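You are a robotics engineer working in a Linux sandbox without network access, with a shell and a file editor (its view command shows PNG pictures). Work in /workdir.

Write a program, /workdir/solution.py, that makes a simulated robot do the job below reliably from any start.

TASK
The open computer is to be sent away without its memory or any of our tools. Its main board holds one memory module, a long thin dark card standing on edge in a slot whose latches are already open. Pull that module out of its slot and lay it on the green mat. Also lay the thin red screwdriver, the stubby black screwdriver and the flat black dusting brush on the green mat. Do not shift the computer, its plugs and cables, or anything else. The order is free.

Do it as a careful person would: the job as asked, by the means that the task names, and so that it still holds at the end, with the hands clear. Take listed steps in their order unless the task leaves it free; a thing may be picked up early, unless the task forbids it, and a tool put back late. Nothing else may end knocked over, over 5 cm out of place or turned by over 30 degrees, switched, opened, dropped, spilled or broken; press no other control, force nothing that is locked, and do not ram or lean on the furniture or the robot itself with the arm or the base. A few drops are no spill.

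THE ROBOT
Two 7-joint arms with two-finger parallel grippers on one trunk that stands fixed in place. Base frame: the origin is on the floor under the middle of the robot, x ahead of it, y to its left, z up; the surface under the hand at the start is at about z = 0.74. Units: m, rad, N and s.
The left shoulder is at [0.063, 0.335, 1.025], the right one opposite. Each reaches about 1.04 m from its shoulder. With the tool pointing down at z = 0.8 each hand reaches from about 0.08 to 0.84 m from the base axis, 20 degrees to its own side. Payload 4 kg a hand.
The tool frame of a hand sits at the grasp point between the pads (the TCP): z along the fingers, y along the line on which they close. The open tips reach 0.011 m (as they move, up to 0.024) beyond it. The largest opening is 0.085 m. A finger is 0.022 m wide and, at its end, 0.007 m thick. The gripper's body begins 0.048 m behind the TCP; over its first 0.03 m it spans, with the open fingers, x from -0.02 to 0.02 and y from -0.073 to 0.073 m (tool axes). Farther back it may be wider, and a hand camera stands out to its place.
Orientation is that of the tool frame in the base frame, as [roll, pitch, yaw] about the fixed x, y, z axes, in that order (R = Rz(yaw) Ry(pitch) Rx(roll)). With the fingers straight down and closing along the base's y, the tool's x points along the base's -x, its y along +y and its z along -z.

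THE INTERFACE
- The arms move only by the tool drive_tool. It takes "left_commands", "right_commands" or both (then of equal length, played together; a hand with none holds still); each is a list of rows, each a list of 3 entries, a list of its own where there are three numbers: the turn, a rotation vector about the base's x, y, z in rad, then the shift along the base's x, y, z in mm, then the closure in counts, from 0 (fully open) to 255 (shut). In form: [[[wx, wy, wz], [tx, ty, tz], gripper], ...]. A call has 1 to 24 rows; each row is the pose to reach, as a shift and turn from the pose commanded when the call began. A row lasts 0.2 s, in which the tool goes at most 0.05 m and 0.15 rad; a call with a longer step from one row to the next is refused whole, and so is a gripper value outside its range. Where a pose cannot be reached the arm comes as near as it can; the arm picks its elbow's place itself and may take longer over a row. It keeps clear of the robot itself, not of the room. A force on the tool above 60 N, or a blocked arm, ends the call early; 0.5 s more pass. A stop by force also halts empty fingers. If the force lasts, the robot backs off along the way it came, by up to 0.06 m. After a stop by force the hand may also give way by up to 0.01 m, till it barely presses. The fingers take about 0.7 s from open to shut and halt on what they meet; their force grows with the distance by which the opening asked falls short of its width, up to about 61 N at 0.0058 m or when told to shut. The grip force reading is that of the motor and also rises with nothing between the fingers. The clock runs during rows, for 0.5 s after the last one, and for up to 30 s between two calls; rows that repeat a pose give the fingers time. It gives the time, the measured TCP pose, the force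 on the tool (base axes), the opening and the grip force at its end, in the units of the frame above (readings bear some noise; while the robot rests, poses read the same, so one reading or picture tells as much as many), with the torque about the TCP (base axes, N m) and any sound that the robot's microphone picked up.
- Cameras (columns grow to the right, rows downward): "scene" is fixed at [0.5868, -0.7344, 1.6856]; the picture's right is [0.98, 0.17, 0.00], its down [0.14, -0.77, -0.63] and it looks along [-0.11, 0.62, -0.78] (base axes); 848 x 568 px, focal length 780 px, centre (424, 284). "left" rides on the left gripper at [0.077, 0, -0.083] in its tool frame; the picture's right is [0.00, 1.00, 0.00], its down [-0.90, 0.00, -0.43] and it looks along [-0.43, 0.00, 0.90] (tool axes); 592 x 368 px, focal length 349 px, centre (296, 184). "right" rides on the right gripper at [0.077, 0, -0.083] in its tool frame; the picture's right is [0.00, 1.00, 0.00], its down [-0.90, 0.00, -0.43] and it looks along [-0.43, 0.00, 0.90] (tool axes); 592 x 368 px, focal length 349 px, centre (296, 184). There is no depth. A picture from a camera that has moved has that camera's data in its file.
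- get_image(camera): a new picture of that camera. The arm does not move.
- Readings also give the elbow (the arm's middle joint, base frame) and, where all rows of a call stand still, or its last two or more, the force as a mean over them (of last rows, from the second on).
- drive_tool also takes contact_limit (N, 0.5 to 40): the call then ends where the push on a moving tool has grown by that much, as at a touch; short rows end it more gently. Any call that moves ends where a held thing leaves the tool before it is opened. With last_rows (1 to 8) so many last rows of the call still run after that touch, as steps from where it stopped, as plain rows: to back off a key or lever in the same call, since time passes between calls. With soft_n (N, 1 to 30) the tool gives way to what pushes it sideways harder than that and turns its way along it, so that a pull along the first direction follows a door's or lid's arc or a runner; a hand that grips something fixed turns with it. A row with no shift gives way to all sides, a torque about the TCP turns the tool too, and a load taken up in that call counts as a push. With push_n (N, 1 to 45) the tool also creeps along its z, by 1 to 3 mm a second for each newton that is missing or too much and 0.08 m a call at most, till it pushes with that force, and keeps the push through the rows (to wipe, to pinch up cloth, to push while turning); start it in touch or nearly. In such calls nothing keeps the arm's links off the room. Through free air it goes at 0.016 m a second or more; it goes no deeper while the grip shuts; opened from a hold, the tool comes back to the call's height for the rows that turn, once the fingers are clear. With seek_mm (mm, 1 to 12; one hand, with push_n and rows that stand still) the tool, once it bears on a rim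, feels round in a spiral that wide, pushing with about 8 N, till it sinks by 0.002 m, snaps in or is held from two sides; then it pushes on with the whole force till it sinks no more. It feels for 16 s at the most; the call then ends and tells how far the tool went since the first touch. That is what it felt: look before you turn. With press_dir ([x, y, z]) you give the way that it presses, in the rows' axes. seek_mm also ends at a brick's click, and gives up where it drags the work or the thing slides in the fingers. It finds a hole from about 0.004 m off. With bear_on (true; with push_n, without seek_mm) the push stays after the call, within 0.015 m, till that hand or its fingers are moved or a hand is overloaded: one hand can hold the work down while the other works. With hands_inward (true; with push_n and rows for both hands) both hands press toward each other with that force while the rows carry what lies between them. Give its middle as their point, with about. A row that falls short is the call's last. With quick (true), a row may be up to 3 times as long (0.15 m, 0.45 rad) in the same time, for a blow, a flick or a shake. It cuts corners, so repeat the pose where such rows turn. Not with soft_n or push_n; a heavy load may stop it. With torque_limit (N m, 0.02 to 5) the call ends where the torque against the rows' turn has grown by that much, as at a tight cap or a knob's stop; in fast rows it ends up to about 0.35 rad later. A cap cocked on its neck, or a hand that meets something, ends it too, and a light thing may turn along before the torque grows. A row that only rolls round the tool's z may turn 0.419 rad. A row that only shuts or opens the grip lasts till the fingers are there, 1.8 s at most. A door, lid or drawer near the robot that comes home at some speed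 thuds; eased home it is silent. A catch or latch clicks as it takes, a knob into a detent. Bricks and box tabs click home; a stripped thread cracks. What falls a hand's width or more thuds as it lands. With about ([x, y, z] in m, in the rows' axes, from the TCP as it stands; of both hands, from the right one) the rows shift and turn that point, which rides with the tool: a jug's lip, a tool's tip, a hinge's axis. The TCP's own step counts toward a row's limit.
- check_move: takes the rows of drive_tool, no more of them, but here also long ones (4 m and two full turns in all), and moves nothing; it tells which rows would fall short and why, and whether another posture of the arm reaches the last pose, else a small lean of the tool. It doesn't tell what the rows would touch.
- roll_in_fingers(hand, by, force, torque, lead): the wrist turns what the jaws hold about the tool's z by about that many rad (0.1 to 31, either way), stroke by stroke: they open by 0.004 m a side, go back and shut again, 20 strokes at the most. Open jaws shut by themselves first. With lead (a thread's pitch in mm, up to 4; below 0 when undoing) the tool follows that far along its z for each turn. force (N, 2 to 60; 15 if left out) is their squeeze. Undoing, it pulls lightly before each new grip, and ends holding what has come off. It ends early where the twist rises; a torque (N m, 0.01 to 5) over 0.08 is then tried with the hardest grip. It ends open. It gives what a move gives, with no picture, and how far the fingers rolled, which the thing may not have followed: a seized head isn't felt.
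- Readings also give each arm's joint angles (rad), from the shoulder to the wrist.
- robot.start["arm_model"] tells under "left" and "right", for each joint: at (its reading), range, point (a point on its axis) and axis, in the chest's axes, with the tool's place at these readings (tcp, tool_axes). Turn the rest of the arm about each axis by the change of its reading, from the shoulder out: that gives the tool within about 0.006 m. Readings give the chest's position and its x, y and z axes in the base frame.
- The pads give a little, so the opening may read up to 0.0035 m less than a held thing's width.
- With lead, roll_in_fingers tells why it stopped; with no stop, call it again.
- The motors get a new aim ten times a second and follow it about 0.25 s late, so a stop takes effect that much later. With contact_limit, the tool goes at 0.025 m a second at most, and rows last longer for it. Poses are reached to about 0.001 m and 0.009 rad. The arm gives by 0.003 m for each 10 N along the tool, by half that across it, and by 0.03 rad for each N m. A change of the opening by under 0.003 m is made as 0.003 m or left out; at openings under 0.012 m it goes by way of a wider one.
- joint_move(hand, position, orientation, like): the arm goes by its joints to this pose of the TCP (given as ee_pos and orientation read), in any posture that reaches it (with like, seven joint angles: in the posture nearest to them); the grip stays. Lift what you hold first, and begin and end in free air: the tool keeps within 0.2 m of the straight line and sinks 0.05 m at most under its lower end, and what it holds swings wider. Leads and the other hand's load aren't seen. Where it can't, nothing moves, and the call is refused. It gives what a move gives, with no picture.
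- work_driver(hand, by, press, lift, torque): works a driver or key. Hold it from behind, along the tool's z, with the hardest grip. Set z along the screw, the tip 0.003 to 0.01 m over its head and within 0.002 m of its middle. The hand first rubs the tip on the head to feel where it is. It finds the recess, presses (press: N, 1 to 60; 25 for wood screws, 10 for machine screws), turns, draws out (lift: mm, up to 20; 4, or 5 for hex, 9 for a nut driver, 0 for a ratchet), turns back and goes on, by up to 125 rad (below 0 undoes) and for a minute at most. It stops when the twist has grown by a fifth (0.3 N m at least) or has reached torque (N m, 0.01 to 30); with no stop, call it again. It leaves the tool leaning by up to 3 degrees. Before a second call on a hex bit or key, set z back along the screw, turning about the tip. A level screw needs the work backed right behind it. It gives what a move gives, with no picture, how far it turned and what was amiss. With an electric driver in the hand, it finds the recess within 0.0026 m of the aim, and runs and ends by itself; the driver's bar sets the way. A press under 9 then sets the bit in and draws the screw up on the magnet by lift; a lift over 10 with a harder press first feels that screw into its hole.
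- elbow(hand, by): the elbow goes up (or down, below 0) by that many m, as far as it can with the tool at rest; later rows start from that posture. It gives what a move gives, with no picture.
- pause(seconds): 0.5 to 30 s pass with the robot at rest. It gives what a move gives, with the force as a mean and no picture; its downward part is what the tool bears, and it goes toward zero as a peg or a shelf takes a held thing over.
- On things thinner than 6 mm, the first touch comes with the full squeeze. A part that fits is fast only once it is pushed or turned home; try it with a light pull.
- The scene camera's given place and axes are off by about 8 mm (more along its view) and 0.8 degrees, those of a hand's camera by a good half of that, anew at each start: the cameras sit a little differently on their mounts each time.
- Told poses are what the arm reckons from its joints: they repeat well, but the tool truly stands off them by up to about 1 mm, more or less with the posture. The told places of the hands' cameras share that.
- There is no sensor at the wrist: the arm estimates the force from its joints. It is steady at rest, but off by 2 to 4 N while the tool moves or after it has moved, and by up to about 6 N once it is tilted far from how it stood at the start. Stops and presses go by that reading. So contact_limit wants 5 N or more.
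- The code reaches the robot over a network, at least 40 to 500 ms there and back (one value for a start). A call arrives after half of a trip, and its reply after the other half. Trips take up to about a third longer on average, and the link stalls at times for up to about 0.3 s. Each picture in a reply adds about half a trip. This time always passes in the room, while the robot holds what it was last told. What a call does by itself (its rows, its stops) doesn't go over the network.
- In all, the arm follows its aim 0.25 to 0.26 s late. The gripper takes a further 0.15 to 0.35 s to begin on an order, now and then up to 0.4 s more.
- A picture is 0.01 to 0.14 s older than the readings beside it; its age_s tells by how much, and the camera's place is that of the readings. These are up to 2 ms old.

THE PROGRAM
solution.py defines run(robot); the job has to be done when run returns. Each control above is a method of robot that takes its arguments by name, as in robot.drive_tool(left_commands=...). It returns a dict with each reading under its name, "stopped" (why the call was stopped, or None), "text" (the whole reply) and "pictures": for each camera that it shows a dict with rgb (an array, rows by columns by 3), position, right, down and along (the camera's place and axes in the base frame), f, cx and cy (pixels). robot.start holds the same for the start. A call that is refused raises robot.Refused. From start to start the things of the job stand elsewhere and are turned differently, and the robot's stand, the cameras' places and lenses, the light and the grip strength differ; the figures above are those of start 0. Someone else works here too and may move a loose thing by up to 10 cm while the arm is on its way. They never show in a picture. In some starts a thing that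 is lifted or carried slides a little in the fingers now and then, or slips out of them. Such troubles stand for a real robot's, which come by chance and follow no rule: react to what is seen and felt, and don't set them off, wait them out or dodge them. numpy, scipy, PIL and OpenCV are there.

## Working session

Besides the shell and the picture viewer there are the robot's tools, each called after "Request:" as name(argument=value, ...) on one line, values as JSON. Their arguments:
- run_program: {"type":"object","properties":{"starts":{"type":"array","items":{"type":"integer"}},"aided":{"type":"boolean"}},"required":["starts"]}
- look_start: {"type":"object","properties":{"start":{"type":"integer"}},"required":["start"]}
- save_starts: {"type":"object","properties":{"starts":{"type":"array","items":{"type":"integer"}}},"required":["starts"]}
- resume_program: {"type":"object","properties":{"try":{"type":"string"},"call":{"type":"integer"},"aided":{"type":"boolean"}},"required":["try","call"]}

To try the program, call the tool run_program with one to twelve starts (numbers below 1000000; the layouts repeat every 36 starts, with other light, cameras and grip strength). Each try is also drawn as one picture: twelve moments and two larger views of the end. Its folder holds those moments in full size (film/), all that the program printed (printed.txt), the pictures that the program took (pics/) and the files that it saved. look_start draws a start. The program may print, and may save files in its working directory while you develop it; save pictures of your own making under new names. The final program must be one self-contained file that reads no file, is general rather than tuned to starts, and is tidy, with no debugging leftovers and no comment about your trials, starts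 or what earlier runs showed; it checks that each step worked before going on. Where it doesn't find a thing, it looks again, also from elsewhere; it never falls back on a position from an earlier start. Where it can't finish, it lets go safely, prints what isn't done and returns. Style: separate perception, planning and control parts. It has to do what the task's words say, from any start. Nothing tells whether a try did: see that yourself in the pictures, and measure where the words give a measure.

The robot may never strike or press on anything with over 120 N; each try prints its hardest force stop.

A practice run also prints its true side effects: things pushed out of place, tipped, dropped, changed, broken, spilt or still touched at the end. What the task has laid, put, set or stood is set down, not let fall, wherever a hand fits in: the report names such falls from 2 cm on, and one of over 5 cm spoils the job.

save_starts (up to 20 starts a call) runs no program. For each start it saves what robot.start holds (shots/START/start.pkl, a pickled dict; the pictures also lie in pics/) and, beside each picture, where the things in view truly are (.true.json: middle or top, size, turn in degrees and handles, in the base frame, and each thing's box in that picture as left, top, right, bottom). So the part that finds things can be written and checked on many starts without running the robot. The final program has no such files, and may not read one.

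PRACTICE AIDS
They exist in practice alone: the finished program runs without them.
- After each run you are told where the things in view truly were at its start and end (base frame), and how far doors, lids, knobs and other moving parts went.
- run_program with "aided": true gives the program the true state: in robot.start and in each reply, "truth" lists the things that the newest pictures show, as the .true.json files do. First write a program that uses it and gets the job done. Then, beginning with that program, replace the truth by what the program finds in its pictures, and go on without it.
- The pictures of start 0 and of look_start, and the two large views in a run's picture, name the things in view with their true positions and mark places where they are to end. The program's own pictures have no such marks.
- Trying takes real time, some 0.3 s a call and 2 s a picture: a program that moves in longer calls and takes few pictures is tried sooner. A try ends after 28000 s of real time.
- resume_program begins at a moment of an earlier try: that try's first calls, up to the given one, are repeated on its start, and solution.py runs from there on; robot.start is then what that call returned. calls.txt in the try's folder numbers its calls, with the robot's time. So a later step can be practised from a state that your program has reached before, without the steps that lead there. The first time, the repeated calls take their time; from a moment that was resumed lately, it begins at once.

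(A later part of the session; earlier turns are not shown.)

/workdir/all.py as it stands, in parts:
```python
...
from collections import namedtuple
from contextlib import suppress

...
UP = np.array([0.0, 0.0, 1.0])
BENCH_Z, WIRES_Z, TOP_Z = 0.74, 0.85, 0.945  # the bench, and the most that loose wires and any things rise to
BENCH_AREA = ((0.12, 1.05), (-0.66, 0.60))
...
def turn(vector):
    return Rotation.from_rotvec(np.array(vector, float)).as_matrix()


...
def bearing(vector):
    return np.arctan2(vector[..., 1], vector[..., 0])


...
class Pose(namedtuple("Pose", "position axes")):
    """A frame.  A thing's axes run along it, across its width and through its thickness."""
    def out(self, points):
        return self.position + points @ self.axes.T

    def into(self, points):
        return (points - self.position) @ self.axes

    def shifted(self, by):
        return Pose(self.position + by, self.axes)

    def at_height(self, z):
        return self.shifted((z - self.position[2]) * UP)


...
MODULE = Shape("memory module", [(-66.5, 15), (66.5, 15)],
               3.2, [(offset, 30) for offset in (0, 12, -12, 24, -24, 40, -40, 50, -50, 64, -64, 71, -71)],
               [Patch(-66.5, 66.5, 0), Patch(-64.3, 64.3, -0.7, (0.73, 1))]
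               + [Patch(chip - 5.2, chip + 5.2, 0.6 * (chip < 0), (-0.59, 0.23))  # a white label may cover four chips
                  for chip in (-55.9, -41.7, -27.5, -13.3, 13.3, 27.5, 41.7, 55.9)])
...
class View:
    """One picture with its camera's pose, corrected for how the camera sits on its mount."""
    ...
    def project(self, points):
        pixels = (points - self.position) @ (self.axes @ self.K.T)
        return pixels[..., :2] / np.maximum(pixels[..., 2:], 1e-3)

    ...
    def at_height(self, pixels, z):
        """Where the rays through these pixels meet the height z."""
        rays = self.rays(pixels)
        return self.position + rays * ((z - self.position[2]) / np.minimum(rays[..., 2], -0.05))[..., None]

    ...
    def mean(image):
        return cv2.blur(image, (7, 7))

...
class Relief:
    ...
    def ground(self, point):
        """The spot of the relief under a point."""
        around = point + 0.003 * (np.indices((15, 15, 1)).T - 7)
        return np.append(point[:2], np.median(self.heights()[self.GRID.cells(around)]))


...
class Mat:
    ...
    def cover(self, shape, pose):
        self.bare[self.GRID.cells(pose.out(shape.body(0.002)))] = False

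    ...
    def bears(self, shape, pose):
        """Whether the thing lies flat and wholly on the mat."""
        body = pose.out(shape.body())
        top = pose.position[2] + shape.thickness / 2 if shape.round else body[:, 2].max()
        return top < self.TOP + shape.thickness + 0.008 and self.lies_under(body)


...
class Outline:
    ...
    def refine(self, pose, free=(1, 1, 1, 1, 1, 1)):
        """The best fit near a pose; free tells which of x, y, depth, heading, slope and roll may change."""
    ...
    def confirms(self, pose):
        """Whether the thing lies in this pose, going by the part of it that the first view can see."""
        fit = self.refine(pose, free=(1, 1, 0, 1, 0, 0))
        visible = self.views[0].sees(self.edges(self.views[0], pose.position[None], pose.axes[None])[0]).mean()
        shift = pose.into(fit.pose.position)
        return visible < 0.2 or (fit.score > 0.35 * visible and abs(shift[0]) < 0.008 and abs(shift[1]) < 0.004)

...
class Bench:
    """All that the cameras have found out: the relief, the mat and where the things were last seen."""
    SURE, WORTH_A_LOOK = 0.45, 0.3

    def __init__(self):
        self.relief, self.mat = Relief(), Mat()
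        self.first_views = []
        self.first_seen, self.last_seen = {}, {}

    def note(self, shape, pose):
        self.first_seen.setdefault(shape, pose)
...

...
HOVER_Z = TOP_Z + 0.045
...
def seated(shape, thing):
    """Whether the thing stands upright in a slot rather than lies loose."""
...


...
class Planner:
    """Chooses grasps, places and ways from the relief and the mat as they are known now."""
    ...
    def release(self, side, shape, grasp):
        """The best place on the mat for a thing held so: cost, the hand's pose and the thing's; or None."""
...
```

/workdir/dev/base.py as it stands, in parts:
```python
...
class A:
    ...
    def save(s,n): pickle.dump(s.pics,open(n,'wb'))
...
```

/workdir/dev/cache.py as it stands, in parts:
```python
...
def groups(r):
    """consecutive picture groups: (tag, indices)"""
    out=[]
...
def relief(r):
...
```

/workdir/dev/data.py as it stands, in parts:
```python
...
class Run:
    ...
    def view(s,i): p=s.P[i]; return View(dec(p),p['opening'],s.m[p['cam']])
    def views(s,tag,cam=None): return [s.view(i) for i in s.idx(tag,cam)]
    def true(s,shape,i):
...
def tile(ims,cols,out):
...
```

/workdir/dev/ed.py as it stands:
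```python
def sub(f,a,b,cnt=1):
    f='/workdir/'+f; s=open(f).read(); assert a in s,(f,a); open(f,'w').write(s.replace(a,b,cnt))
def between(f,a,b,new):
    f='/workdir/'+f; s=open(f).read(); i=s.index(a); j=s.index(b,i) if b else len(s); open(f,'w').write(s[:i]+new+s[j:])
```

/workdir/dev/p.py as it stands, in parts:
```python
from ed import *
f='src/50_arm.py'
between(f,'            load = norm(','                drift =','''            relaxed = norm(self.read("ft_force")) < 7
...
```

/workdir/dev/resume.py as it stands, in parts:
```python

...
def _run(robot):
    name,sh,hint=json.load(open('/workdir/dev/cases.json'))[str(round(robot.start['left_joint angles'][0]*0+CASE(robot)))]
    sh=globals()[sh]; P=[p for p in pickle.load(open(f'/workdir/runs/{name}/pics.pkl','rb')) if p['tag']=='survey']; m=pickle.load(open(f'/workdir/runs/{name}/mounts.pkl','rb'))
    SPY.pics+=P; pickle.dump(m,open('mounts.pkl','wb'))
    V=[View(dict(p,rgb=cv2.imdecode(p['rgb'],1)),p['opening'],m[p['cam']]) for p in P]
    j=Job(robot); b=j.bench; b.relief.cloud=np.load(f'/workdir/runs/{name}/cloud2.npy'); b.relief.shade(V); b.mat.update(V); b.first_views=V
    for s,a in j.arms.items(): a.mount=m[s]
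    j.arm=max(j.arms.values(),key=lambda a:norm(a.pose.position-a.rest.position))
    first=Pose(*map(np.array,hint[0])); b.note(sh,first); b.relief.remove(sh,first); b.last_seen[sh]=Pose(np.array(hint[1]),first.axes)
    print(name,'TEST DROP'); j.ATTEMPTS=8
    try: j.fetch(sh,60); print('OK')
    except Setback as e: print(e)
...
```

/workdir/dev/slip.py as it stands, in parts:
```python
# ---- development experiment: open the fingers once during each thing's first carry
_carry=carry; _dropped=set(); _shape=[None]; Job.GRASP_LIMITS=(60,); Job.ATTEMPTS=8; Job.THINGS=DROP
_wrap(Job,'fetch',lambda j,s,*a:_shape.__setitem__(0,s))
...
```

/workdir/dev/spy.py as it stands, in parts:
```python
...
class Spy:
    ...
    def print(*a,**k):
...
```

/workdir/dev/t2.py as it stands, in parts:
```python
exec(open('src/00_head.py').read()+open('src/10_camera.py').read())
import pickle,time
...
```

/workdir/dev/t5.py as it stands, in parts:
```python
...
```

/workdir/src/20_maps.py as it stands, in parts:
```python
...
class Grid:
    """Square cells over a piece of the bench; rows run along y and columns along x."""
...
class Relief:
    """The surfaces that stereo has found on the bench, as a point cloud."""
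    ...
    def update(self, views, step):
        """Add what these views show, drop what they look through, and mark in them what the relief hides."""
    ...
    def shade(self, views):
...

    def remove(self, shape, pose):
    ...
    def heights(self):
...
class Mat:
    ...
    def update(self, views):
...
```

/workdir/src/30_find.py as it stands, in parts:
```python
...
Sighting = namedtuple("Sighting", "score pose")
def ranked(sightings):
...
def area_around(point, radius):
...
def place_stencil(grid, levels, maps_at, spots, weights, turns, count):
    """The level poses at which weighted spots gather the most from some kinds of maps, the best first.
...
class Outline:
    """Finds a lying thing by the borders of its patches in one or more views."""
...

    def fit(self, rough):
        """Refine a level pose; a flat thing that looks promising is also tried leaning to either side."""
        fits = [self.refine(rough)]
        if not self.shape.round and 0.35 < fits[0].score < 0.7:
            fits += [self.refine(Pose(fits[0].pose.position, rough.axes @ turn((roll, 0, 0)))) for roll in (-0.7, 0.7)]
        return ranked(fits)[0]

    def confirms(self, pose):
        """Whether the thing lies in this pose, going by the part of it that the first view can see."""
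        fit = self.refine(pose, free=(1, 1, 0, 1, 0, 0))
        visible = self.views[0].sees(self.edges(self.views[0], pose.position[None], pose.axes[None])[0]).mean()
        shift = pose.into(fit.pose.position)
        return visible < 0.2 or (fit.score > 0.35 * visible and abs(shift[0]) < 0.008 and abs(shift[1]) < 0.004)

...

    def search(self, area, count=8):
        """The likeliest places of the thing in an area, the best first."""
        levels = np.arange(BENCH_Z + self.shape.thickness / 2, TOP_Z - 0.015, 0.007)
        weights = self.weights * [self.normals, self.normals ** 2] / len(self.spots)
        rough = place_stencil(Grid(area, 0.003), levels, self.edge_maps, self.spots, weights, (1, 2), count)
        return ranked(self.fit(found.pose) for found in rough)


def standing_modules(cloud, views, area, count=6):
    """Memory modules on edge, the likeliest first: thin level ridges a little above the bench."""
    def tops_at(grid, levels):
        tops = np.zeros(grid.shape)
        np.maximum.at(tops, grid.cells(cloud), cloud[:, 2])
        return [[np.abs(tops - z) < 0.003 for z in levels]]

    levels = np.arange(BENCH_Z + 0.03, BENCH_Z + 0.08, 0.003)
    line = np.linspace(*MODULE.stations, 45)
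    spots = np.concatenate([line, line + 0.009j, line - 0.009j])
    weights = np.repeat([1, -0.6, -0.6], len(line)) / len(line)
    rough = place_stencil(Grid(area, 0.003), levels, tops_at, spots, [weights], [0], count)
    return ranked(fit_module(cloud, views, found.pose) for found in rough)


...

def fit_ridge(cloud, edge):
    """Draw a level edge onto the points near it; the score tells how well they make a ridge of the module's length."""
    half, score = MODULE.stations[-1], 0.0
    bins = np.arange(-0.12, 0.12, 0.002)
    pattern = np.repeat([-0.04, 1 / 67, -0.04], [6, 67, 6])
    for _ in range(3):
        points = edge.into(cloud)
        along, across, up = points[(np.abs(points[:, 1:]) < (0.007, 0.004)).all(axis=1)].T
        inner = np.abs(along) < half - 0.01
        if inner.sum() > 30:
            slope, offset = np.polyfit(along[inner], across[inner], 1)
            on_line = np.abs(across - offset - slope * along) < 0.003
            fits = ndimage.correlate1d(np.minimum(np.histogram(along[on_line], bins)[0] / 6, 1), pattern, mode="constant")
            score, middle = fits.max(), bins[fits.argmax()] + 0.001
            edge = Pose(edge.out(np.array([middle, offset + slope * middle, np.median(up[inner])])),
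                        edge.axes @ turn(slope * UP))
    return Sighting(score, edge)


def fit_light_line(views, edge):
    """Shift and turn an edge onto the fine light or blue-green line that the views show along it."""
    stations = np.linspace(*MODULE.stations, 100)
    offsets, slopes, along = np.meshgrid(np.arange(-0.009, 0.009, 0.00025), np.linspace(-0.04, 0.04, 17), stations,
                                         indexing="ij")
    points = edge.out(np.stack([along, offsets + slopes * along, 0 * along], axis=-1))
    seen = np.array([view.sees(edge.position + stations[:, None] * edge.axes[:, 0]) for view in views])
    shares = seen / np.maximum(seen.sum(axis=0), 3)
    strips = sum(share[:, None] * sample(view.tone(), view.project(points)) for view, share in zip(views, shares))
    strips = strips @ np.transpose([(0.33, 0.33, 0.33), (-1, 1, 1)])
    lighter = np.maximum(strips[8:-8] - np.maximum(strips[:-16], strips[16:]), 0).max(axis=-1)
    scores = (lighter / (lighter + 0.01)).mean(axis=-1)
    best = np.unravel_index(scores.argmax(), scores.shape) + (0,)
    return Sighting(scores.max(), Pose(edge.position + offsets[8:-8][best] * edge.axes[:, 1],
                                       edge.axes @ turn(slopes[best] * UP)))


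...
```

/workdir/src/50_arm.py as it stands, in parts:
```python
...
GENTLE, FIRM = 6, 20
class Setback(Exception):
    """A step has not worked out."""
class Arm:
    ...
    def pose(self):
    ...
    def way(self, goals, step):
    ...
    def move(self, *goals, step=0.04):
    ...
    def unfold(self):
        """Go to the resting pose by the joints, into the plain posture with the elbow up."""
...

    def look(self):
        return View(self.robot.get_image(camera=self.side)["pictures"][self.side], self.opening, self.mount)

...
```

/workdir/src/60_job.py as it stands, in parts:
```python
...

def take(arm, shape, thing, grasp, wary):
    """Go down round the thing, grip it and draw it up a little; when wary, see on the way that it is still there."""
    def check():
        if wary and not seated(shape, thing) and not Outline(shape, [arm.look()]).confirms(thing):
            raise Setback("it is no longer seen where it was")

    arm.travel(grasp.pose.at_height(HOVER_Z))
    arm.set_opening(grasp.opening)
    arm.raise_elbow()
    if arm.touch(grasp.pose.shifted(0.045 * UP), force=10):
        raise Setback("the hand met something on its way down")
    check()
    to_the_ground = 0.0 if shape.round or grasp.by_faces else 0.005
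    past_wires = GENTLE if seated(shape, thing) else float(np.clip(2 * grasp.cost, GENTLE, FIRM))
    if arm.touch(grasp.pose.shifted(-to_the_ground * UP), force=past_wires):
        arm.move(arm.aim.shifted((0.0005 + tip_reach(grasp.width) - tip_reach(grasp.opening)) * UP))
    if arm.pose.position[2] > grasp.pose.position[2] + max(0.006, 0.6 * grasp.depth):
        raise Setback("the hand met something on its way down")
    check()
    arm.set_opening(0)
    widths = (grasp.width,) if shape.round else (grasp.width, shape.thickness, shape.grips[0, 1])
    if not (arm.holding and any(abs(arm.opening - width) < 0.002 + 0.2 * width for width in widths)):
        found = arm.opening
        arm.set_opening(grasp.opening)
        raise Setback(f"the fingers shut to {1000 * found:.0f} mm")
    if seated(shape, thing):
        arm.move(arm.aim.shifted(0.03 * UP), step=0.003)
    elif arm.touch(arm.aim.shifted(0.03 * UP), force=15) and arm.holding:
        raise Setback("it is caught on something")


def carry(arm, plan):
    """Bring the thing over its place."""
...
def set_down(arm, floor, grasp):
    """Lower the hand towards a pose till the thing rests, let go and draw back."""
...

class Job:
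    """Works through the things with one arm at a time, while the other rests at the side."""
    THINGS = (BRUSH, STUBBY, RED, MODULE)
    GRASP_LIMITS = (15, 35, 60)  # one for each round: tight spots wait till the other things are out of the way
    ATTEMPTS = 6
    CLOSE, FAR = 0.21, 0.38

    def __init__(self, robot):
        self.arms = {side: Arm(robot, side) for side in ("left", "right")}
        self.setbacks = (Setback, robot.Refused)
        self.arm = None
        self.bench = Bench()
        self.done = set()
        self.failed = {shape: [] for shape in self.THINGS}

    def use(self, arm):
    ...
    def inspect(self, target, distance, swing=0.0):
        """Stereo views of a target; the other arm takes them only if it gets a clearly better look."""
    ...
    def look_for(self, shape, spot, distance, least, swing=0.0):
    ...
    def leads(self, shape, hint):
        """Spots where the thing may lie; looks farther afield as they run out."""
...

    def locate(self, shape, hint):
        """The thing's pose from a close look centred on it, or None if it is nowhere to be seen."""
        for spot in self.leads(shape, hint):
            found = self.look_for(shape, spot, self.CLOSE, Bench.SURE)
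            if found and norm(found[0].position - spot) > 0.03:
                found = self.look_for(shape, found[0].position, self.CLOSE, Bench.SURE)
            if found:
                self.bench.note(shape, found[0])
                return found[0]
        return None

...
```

```bash
cd /workdir/dev; cat > l1.py <<'E'
from t7 import *
def lean_case(run,k=0):
    f=f'/workdir/runs/{run}/lean{k}.pkl'
    if not os.path.exists(f):
        r=Run(run); R=relief(r); R.cloud=R.cloud.astype(np.float32); G=[I for t,I in groups(r) if t=='close memory module']
        first=r.true(MODULE,G[0][-1]); R.remove(MODULE,first)
        I=[I for I in G if r.truths[I[-1]][KEY[MODULE]]['tilt']>3][k]; V=[r.view(i) for i in I]; R.update(V,0.0025)
        pickle.dump((R.cloud,[v.__dict__ for v in V],r.truths[I[-1]][KEY[MODULE]]),open(f,'wb'))
    C,D,t=pickle.load(open(f,'rb')); V=[]
    for d in D: v=View.__new__(View); v.__dict__.update(d); V.append(v)
    R=Relief(); R.cloud=C; return R,V,t
if __name__=='__main__':
    ims=[]
    for run in ('011_start85','011_start108','010_start78'):
        R,V,t=lean_case(run); c=np.array(t['centre']); print(run,t['centre'],t['tilt'],t['yaw'],[(v.position-c).round(2) for v in V])
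        for v in V[:3]: ims.append(cv2.resize(cv2.getRectSubPix(bgr(v,0.6),(250,250),tuple(map(float,v.project(c)))),(330,330),interpolation=cv2.INTER_CUBIC))
        ims.append(cv2.resize(him(R.heights(),c,0.08),(330,330)))
    tile(ims,4,'a.png')
E
python l1.py
```

```text
011_start85 [0.501, -0.263, 0.772] 46 0.0 [array([-0.03, -0.04,  0.32]), array([ 0.05, -0.04,  0.32]), array([0.05, 0.04, 0.32]), array([-0.03,  0.04,  0.32])]
011_start108 [0.507, -0.264, 0.775] 14 0.0 [array([-0.03, -0.03,  0.31]), array([ 0.04, -0.03,  0.31]), array([0.04, 0.05, 0.31]), array([-0.04,  0.05,  0.31])]
010_start78 [0.522, -0.213, 0.771] 52 0.0 [array([-0.05, -0.03,  0.31]), array([ 0.03, -0.03,  0.31]), array([0.03, 0.04, 0.31]), array([-0.05,  0.04,  0.31])]
```

View /workdir/dev/a.png

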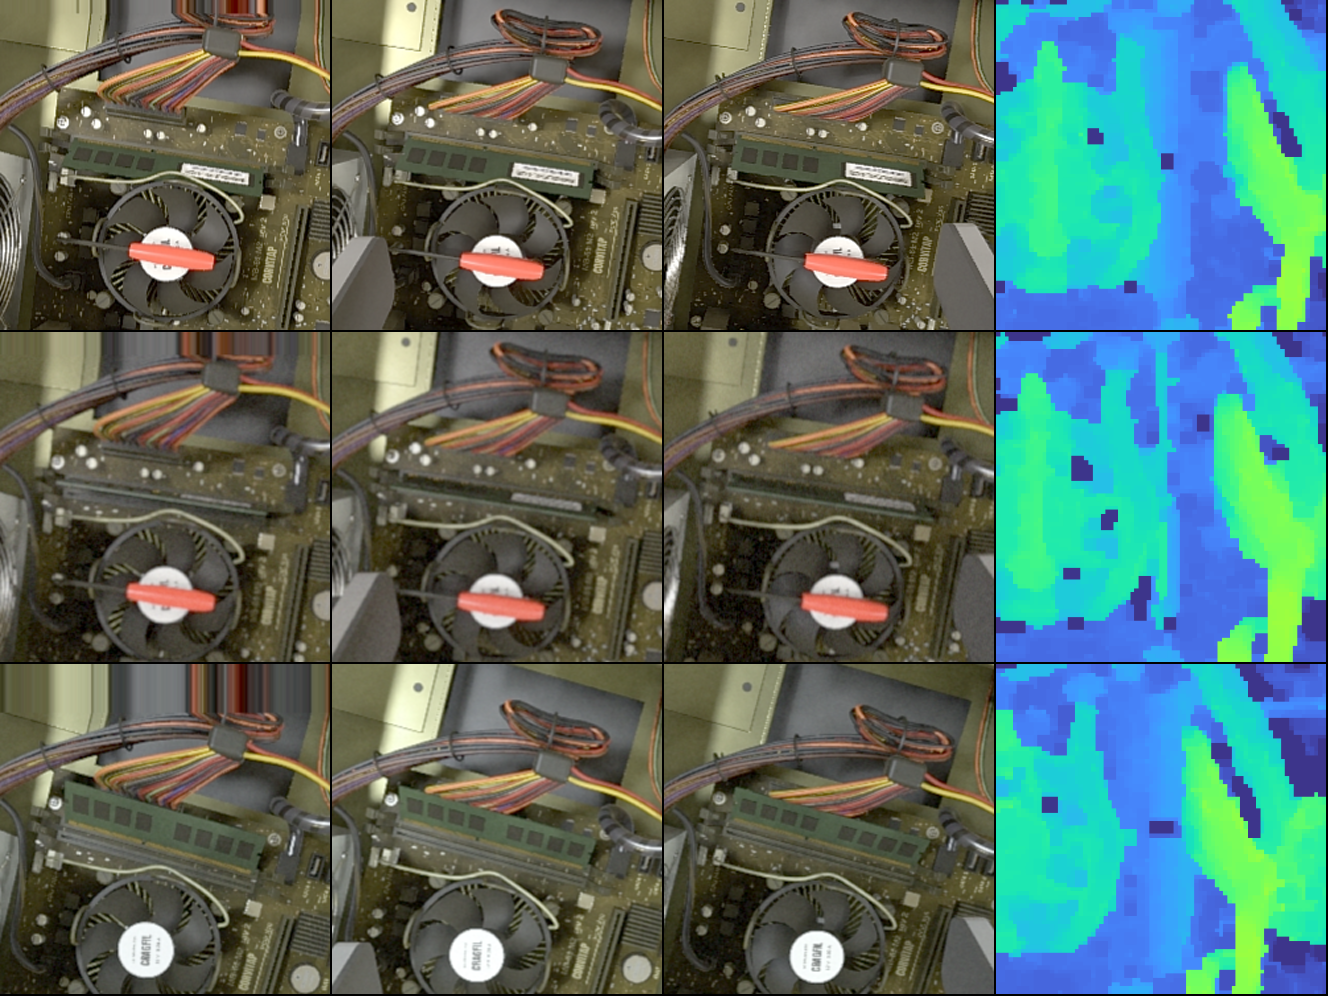

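```bash
cd /workdir/dev; python - <<'E'
from ed import *
between('src/30_find.py','    def fit(self, rough):','    def confirms','')
between('src/30_find.py','    def search(self, area','def standing_modules','''    def search(self, area, count=8):
        """The likeliest places of the thing in an area, the best first; a flat thing may lean to either side."""
        levels = np.arange(BENCH_Z + self.shape.thickness / 2, TOP_Z - 0.015, 0.007)
        weights = self.weights * [self.normals, self.normals ** 2] / len(self.spots)
        starts = []
        for rolls in [(0,)] if self.shape.round else [(0,), (-0.8, 0.8)]:
            spots = self.spots.real + 1j * np.cos(rolls[0]) * self.spots.imag
            rough = place_stencil(Grid(area, 0.003), levels, self.edge_maps, spots, weights, (1, 2), count // len(rolls))
            starts += [Pose(pose.position, pose.axes @ turn((roll, 0, 0))) for _, pose in rough for roll in rolls]
        return ranked(map(self.refine, starts))


''')
sub('src/30_find.py','levels = np.arange(BENCH_Z + 0.03, BENCH_Z + 0.08, 0.003)','levels = np.arange(BENCH_Z + 0.039, BENCH_Z + 0.08, 0.003)')
E
cat > l2.py <<'E'
from l1 import *
f=lambda x:f"{x.score:.2f} {x.pose.position} yaw {np.degrees(bearing(x.pose.axes[:,0])):.0f} r {np.degrees(np.arcsin(x.pose.axes[2,1]*.9999)):.0f}"
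for run in ('011_start85','011_start108','010_start78'):
    R,V,t=lean_case(run); c=np.array(t['centre']); print(run,c,t['tilt']); t0=time.time()
    print('  ',' | '.join(map(f,Outline(MODULE,V).search(area_around(c,0.168))[:3])),round(time.time()-t0))
    print('  ',' | '.join(map(f,standing_modules(R.cloud,V,area_around(c,0.168),20)[:3])))
R,V,t=lean_case('011_start108')
e=Pose(np.array([0.5035,-0.264,0.790]),turn(np.pi/2*UP)); r=fit_ridge(R.cloud,e); print(f(r)); l=fit_light_line(V,e); print(f(l)); print(f(fit_light_line(V,r.pose)))
E
python l2.py
```

```text
011_start85 [ 0.501 -0.263  0.772] 46
   0.48 [ 0.5008 -0.2635  0.7708] yaw -90 r -42 | 0.33 [ 0.503  -0.2634  0.769 ] yaw -90 r 43 | 0.33 [ 0.5008 -0.2088  0.7704] yaw -90 r -43 13
   0.27 [ 0.444  -0.2672  0.794 ] yaw 89 r 89 | 0.26 [ 0.4436 -0.2721  0.794 ] yaw 88 r 89 | 0.18 [ 0.5521 -0.2021  0.776 ] yaw 122 r 89
011_start108 [ 0.507 -0.264  0.775] 14
   0.22 [ 0.5178 -0.2814  0.7659] yaw 90 r 40 | 0.21 [ 0.4257 -0.1517  0.8951] yaw -179 r 0 | 0.21 [ 0.476  -0.2599  0.7977] yaw -86 r -1 12
   0.27 [ 0.445  -0.266   0.7938] yaw 89 r 89 | 0.27 [ 0.445  -0.266   0.7938] yaw 89 r 89 | 0.27 [ 0.445  -0.266   0.7938] yaw 89 r 89
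010_start78 [ 0.522 -0.213  0.771] 52
   0.66 [ 0.5209 -0.2121  0.7686] yaw 90 r -38 | 0.66 [ 0.5209 -0.2121  0.7685] yaw 90 r -38 | 0.47 [ 0.5189 -0.2119  0.7774] yaw 90 r 26 11
   0.21 [ 0.5491 -0.148   0.7798] yaw 120 r 89 | 0.14 [ 0.5302 -0.215   0.7591] yaw 90 r 89 | 0.10 [ 0.5741 -0.1956  0.7836] yaw 118 r 89
0.66 [ 0.5055 -0.2131  0.7894] yaw 84 r 0
0.91 [ 0.5045 -0.264   0.79  ] yaw 90 r 0
0.26 [ 0.5001 -0.2125  0.7894] yaw 86 r 0
```

```bash
cd /workdir/dev; python - <<'E'
from ed import *
between('src/30_find.py','def fit_ridge','def fit_light_line','''def fit_ridge(cloud, edge):
    """Draw a level edge onto a row of points near it; the score tells how well the row has the module's length."""
    def fits(offset, slope):
        on_line = np.abs(across - offset - slope * along) < 0.003
        filled = np.minimum(np.histogram(along[on_line], bins)[0] / 6, 1)
        return ndimage.correlate1d(filled, np.repeat([-0.04, 1 / 67, -0.04], [6, 67, 6]), mode="constant")

    bins, score = np.arange(-0.12, 0.12, 0.002), 0.0
    for _ in range(2):
        points = edge.into(cloud)
        along, across, up = points[(np.abs(points[:, 1:]) < (0.012, 0.004)).all(axis=1)].T
        offset, slope = max(itertools.product(np.linspace(-0.005, 0.005, 7), np.linspace(-0.05, 0.05, 5)),
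                            key=lambda line: fits(*line).max())
        middle = bins[fits(offset, slope).argmax()] + 0.001
        row = (np.abs(across - offset - slope * along) < 0.004) & (np.abs(along - middle) < MODULE.stations[-1])
        if row.sum() > 30:
            slope, offset = np.polyfit(along[row], across[row], 1)
            score = fits(offset, slope).max()
            edge = Pose(edge.out(np.array([middle, offset + slope * middle, np.median(up[row])])),
                        edge.axes @ turn(slope * UP))
    return Sighting(score, edge)


''')
E
python l2.py | tail -9 | cut -c1-150; cat > e10.py <<'E'
# standing-module finder on surveys and first close looks
from l1 import *
runs=[f'017_start{i}' for i in range(111,121)]+[f'011_start{i}' for i in (85,86,88,89,90,91,108,109,110)]+[f'010_start{i}' for i in (74,76,77,78,79,81,83)]
for run in runs[int(sys.argv[1])::2]:
    r=Run(run); R=relief(r); R.cloud=R.cloud.astype(np.float32); V=r.views('survey'); R.shade(V); I=[I for t,I in groups(r) if t=='close memory module'][0]; T=r.true(MODULE,I[-1]); s=run[4:]
    for k in (0,1):
        if k:
            V=[r.view(i) for i in I]; f=f'/workdir/runs/{run}/cloud3.npy'
            if not os.path.exists(f): R.update(V,0.0025); np.save(f,R.cloud)
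            R.cloud=np.load(f); R.shade(V)
        F=standing_modules(R.cloud,V,area_around(T.position,0.168) if k else BENCH_AREA); ok=[x for x in F if norm(x.pose.position-T.position)<0.015]; bad=[x for x in F if norm(x.pose.position-T.position)>=0.015]
        s+=' | '+(f'{ok[0].score:.2f} {(1000*(ok[0].pose.position-T.position)).round(1)} {np.degrees(bearing(ok[0].pose.axes[:,0]))%180:.1f}' if ok else 'MISS')+f' false {bad[0].score if bad else 0:.2f}'
    print(s,flush=True)
E
time ./par e10.py
```

```text
011_start108 [ 0.507 -0.264  0.775] 14
   0.22 [ 0.5178 -0.2814  0.7659] yaw 90 r 40 | 0.21 [ 0.4257 -0.1517  0.8951] yaw -179 r 0 | 0.21 [ 0.476  -0.2599  0.7977] yaw -86 r -1 12
   0.26 [ 0.445  -0.2701  0.7939] yaw 89 r 89 | 0.26 [ 0.445  -0.2701  0.7939] yaw 89 r 89 | 0.25 [ 0.445  -0.27    0.7939] yaw 89 r 89
010_start78 [ 0.522 -0.213  0.771] 52
   0.66 [ 0.5209 -0.2121  0.7686] yaw 90 r -38 | 0.66 [ 0.5209 -0.2121  0.7685] yaw 90 r -38 | 0.47 [ 0.5189 -0.2119  0.7774] yaw 90 r 26 11
   0.21 [ 0.5495 -0.1477  0.7793] yaw 121 r 89 | 0.15 [ 0.4861 -0.1925  0.7769] yaw 94 r 89 | 0.15 [ 0.5512 -0.1511  0.7803] yaw 121 r 89
0.78 [ 0.5065 -0.21    0.7891] yaw 89 r 0
0.91 [ 0.5045 -0.264   0.79  ] yaw 90 r 0
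0.59 [ 0.5052 -0.21    0.7891] yaw 89 r 0
Still running in the background as job /tmp/bash_jobs.1000/cfac1de0c9f9 (pid 6836).
```

```bash
cd /workdir/dev; cat o0 o1; cat > l3.py <<'E'
from l1 import *
R,V,t=lean_case('011_start108'); C=R.cloud; C=C[(abs(C[:,0]-0.505)<0.004)&(C[:,2]>0.777)&(C[:,2]<0.81)]
for y in np.arange(-0.34,-0.13,0.01):
    q=C[(C[:,1]>y)&(C[:,1]<y+0.01)]; print(round(y,2),len(q),np.median(q,axis=0)[[0,2]] if len(q) else '',end='; ')
E
python l3.py
```

```text
start111 | 0.64 [0.7 1.  2.1] 90.1 false 0.05 | 0.75 [ 1.2 -1.   1.9] 90.1 false 0.23
start113 | 0.78 [-1.  2.  2.] 89.9 false 0.11 | 0.83 [-0.1  3.   2.2] 90.2 false 0.23
start115 | 0.73 [ 0.8 -0.  -0.6] 90.0 false 0.09 | 0.82 [-0.1 -1.   1.2] 90.0 false 0.18
start117 | 0.73 [ 0.5 -0.9  0.7] 90.0 false 0.18 | 0.83 [0.8 1.1 1.1] 89.9 false 0.20
start119 | 0.69 [ 0.1 -1.   3.4] 90.1 false 0.14 | 0.78 [-0.4 -1.   1.4] 89.8 false 0.20
start85 | 0.76 [-0.5 -0.   1. ] 90.0 false 0.24 | 0.87 [-0.8  2.  -0. ] 89.9 false 0.30
start88 | 0.77 [-0.2 -0.   1. ] 90.1 false 0.18 | 0.76 [-0.3  2.   0.5] 89.9 false 0.27
start90 | 0.76 [-1.  0.  2.] 90.2 false 0.19 | 0.80 [-0.8  3.   0.7] 90.0 false 0.27
start108 | 0.63 [ 0.8 -0.   1.4] 89.8 false 0.17 | 0.74 [0.7 3.  0.6] 90.2 false 0.24
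start110 | 0.66 [0.1 1.  2.2] 90.1 false 0.04 | 0.79 [0.4 1.  0.9] 89.9 false 0.20
start76 | 0.80 [-1.  1.  1.] 90.2 false 0.21 | 0.80 [-0.2  1.   2. ] 90.1 false 0.18
start78 | 0.77 [-0.3  4.   0.4] 90.1 false 0.34 | 0.78 [0.1 5.  1.2] 90.1 false 0.23
start81 | 0.78 [1.3 2.  0.8] 90.2 false 0.01 | 0.83 [1.2 3.  1.5] 90.2 false 0.20
start112 | 0.67 [-0.5 -1.1  1.3] 90.0 false 0.21 | 0.83 [-1.2  4.   1.8] 90.0 false 0.17
start114 | 0.69 [-0.3  3.   1.1] 90.1 false 0.20 | 0.79 [-0.7  1.   1.5] 90.0 false 0.15
start116 | 0.72 [ 0.9  0.  -1.3] 90.0 false 0.22 | 0.79 [0.9 1.  1.1] 90.2 false 0.22
start118 | 0.78 [-0.9 -1.   0.9] 89.9 false 0.12 | 0.87 [-2.1 -1.   2. ] 89.9 false 0.22
start120 | 0.74 [0.4 2.  0.8] 90.0 false 0.16 | 0.77 [-0.3  2.   0.1] 90.0 false 0.16
start86 | 0.83 [ 0.3  2.  -0. ] 90.1 false 0.26 | 0.84 [0.5 1.  0.8] 90.2 false 0.26
start89 | 0.69 [0.3 0.  2.4] 89.9 false 0.13 | 0.81 [0.7 2.  1.6] 90.1 false 0.29
start91 | 0.76 [-0.   3.   1.7] 90.2 false 0.23 | 0.81 [0.2 3.  1.6] 90.2 false 0.28
start109 | 0.82 [0.1 2.  2.7] 90.2 false 0.23 | 0.86 [-0.2  3.   1.4] 90.0 false 0.26
start74 | 0.70 [-0.   0.9  1.7] 90.1 false 0.11 | 0.83 [-1.8 -0.1  1. ] 89.9 false 0.26
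start77 | 0.79 [-0.8 -1.   1.8] 89.9 false 0.30 | 0.81 [-0.  -0.   0.6] 89.9 false 0.25
start79 | 0.78 [-0.4  5.   1.7] 90.1 false 0.24 | 0.84 [-0.3  4.  -1.3] 90.3 false 0.23
start83 | 0.72 [-0.6  0.   0.2] 90.0 false 0.24 | 0.81 [-0.2  1.   0.6] 90.1 false 0.20
-0.34 2 [0.5031 0.7774]; -0.33 77 [0.5057 0.7908]; -0.32 56 [0.5064 0.8044]; -0.31 135 [0.5062 0.8044]; -0.3 135 [0.5063 0.804 ]; -0.29 173 [0.5061 0.804 ]; -0.28 163 [0.5028 0.7933]; -0.27 183 [0.5033 0.7908]; -0.26 85 [0.5061 0.7898]; -0.25 176 [0.5056 0.7896]; -0.24 106 [0.5064 0.7899]; -0.23 84 [0.5062 0.7893]; -0.22 120 [0.5054 0.7888]; -0.21 190 [0.5058 0.7889]; -0.2 70 [0.5057 0.7879]; -0.19 118 [0.5052 0.7776]; -0.18 219 [0.5042 0.7843]; -0.17 342 [0.5062 0.7864]; -0.16 315 [0.506  0.7908]; -0.15 366 [0.5055 0.7944]; -0.14 5 [0.5019 0.7945]; 
```

```bash
cd /workdir/dev; python - <<'E'
from ed import *
sub('src/30_find.py','    SURE, WORTH_A_LOOK = 0.45, 0.3','    SURE, LIKELY, WORTH_A_LOOK = 0.45, 0.4, 0.3')
sub('src/60_job.py','''    GRASP_LIMITS = (15, 35, 60)  # one for each round: tight spots wait till the other things are out of the way
''','''    # Faint sightings and tight spots wait for a later round, when the other things are out of the way.
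    ROUNDS = (Round(Bench.SURE, 17), Round(Bench.LIKELY, 30), Round(Bench.LIKELY, 40))
''')
sub('src/60_job.py','class Job:','Round = namedtuple("Round", "least_score most_cost")\n\n\nclass Job:')
sub('src/60_job.py','        self.done = set()\n','        self.laid, self.done = set(), set()\n')
between('src/60_job.py','    def locate(self',None,'''    def locate(self, shape, hint, least):
        """The thing's pose from a close look centred on it."""
        for spot in self.leads(shape, hint):
            found = self.look_for(shape, spot, self.CLOSE, least)
            if found and norm(found[0].position - spot) > 0.03:
                found = self.look_for(shape, found[0].position, self.CLOSE, least)
            if found:
                self.bench.note(shape, found[0])
                return found[0]
        raise Setback("it is nowhere to be seen")

    def bring(self, shape, plan, wary):
        """Carry out a plan; returns where to look for the thing afterwards."""
        arm, grasp = self.arm, plan.grasp
        self.laid.discard(shape)
        try:
            take(arm, shape, grasp, wary)
            carry(arm, plan)
            set_down(arm, plan.release.shifted(-0.02 * UP), grasp)
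            self.laid.add(shape)
            return plan.laid.position
        except self.setbacks as setback:
            print(f"{shape.name}: {setback}")
            self.failed[shape].append(grasp)
            if arm.holding:
                set_down(arm, arm.aim.at_height(BENCH_Z), grasp)
            return self.bench.relief.ground(arm.pose.out(grasp.pose.into(grasp.thing.position)))

    def fetch(self, shape, limits):
        """Bring one thing to the mat, again if need be, till it has been set down there and is seen lying well."""
        hint = self.bench.last_seen[shape].position if shape in self.bench.last_seen else None
        tried_at, changed_hands = np.zeros(3), False
        for attempt in itertools.count():
            thing = self.locate(shape, hint, limits.least_score)
            if shape in self.laid and self.bench.mat.bears(shape, thing):
                self.bench.mat.cover(shape, thing)
                return
            if attempt == self.ATTEMPTS:
                raise Setback("several attempts have failed")
            self.bench.relief.remove(shape, thing)
            planner = Planner(self.bench, {side: arm.reach for side, arm in self.arms.items()})
            handicaps = {side: (arm is not self.arm) * (5 if changed_hands else 0.5) for side, arm in self.arms.items()}
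            plan = planner.plan(shape, thing, handicaps, self.failed[shape], limits.most_cost)
            if plan is None:
                raise Setback("no safe way to bring it to the mat has been found")
            changed_hands = plan.side != self.arm.side
            self.use(self.arms[plan.side])
            if changed_hands:
                hint = thing.position
            else:
                hint = self.bring(shape, plan, wary=norm(thing.position - tried_at) > 0.003)
                tried_at = thing.position

    def review(self):
        """Look at the mat once more and take back what no longer lies as it was laid."""
        places = {shape: self.bench.last_seen[shape] for shape in self.done}
        views = self.inspect(np.mean([pose.position for pose in places.values()], axis=0), self.FAR)
        self.done = {shape for shape, pose in places.items()
                     if views and Outline(shape, views).refine(pose).score > Bench.SURE}

    @contextmanager
    def trying(self, step):
        """Report a step that fails, and get the arm clear for the next one."""
        try:
            yield
        except self.setbacks as setback:
            print(f"{step}: {setback}")
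            if self.arm:
                self.arm.withdraw()

    def work(self):
        for arm in self.arms.values():
            arm.unfold()
        for limits in self.ROUNDS:
            due = [shape for shape in self.THINGS if shape not in self.done]
            for shape in due:
                with self.trying(shape.name):
                    self.fetch(shape, limits)
                    self.done.add(shape)
            if limits is not self.ROUNDS[-1] and self.done.intersection(due):
                with self.trying("last look at the mat"):
                    self.review()
        self.use(None)


def run(robot):
    job = Job(robot)
    try:
        job.work()
    except job.setbacks as setback:
        print(f"Stopped: {setback}")
    for shape in job.THINGS:
        print(f"The {shape.name} lies on the mat." if shape in job.done else
              f"NOT DONE: the {shape.name} has not been laid on the mat and seen there.")
''')
sub('src/60_job.py','def take(arm, shape, thing, grasp, wary):','def take(arm, shape, grasp, wary):')
sub('src/60_job.py','''        if wary and not seated(shape, thing) and not Outline(shape, [arm.look()]).confirms(thing):
            raise Setback("it is no longer seen where it was")

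''','''        if wary and loose and not Outline(shape, [arm.look()]).confirms(grasp.thing):
            raise Setback("it is no longer seen where it was")

    loose = not seated(shape, grasp.thing)
''')
sub('src/60_job.py','GENTLE if seated(shape, thing) else float(np.clip(2 * grasp.cost, GENTLE, FIRM))','float(np.clip(2 * grasp.cost, GENTLE, FIRM)) if loose else GENTLE')
sub('src/60_job.py','    if seated(shape, thing):\n        arm.move','    if not loose:\n        arm.move')
sub('src/00_head.py','from contextlib import suppress','from contextlib import contextmanager, suppress')
sub('src/50_arm.py','    def look(self):','''    def withdraw(self):
        """Rise clear of the bench and go to rest."""
        self.move(self.aim.at_height(max(self.aim.position[2], HOVER_Z + 0.05)), step=0.02)
        self.unfold()

    def look(self):''')
sub('dev/slip.py','Job.GRASP_LIMITS=(60,); Job.ATTEMPTS=8','Job.ROUNDS=(Round(0.42,35),); Job.ATTEMPTS=8')
sub('dev/resume.py','j.fetch(sh,60)','j.fetch(sh,Round(0.42,35))')
E
sed -n '/    def move(self/,/    def travel/p' ../src/50_arm.py; cd ..; dev/mk RED,MODULE; sed -i 's/^DROP=.*/DROP=(MODULE,)/; s/Job.THINGS=DROP/Job.THINGS=(RED,MODULE)/' solution.py; tail -18 solution.py | head -5; python -m pyflakes all.py 2>&1 | head
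```

```text
    def move(self, *goals, step=0.04):
        stopped = self.drive(self.way(goals, step))
        if stopped and not self.reading["stopped"] and self.aim.position[2] > goals[-1].position[2] - 0.03:
            stopped = self.drive(self.way(goals[-1:], step))
        if stopped:
            raise Setback(stopped)

    def travel(self, goal):
DROP=(MODULE,)

# ---- development experiment: open the fingers once during each thing's first carry
_carry=carry; _dropped=set(); _shape=[None]; Job.ROUNDS=(Round(0.42,35),); Job.ATTEMPTS=8; Job.THINGS=(RED,MODULE)
_wrap(Job,'fetch',lambda j,s,*a:_shape.__setitem__(0,s))
python3.13: No module named pyflakes
```

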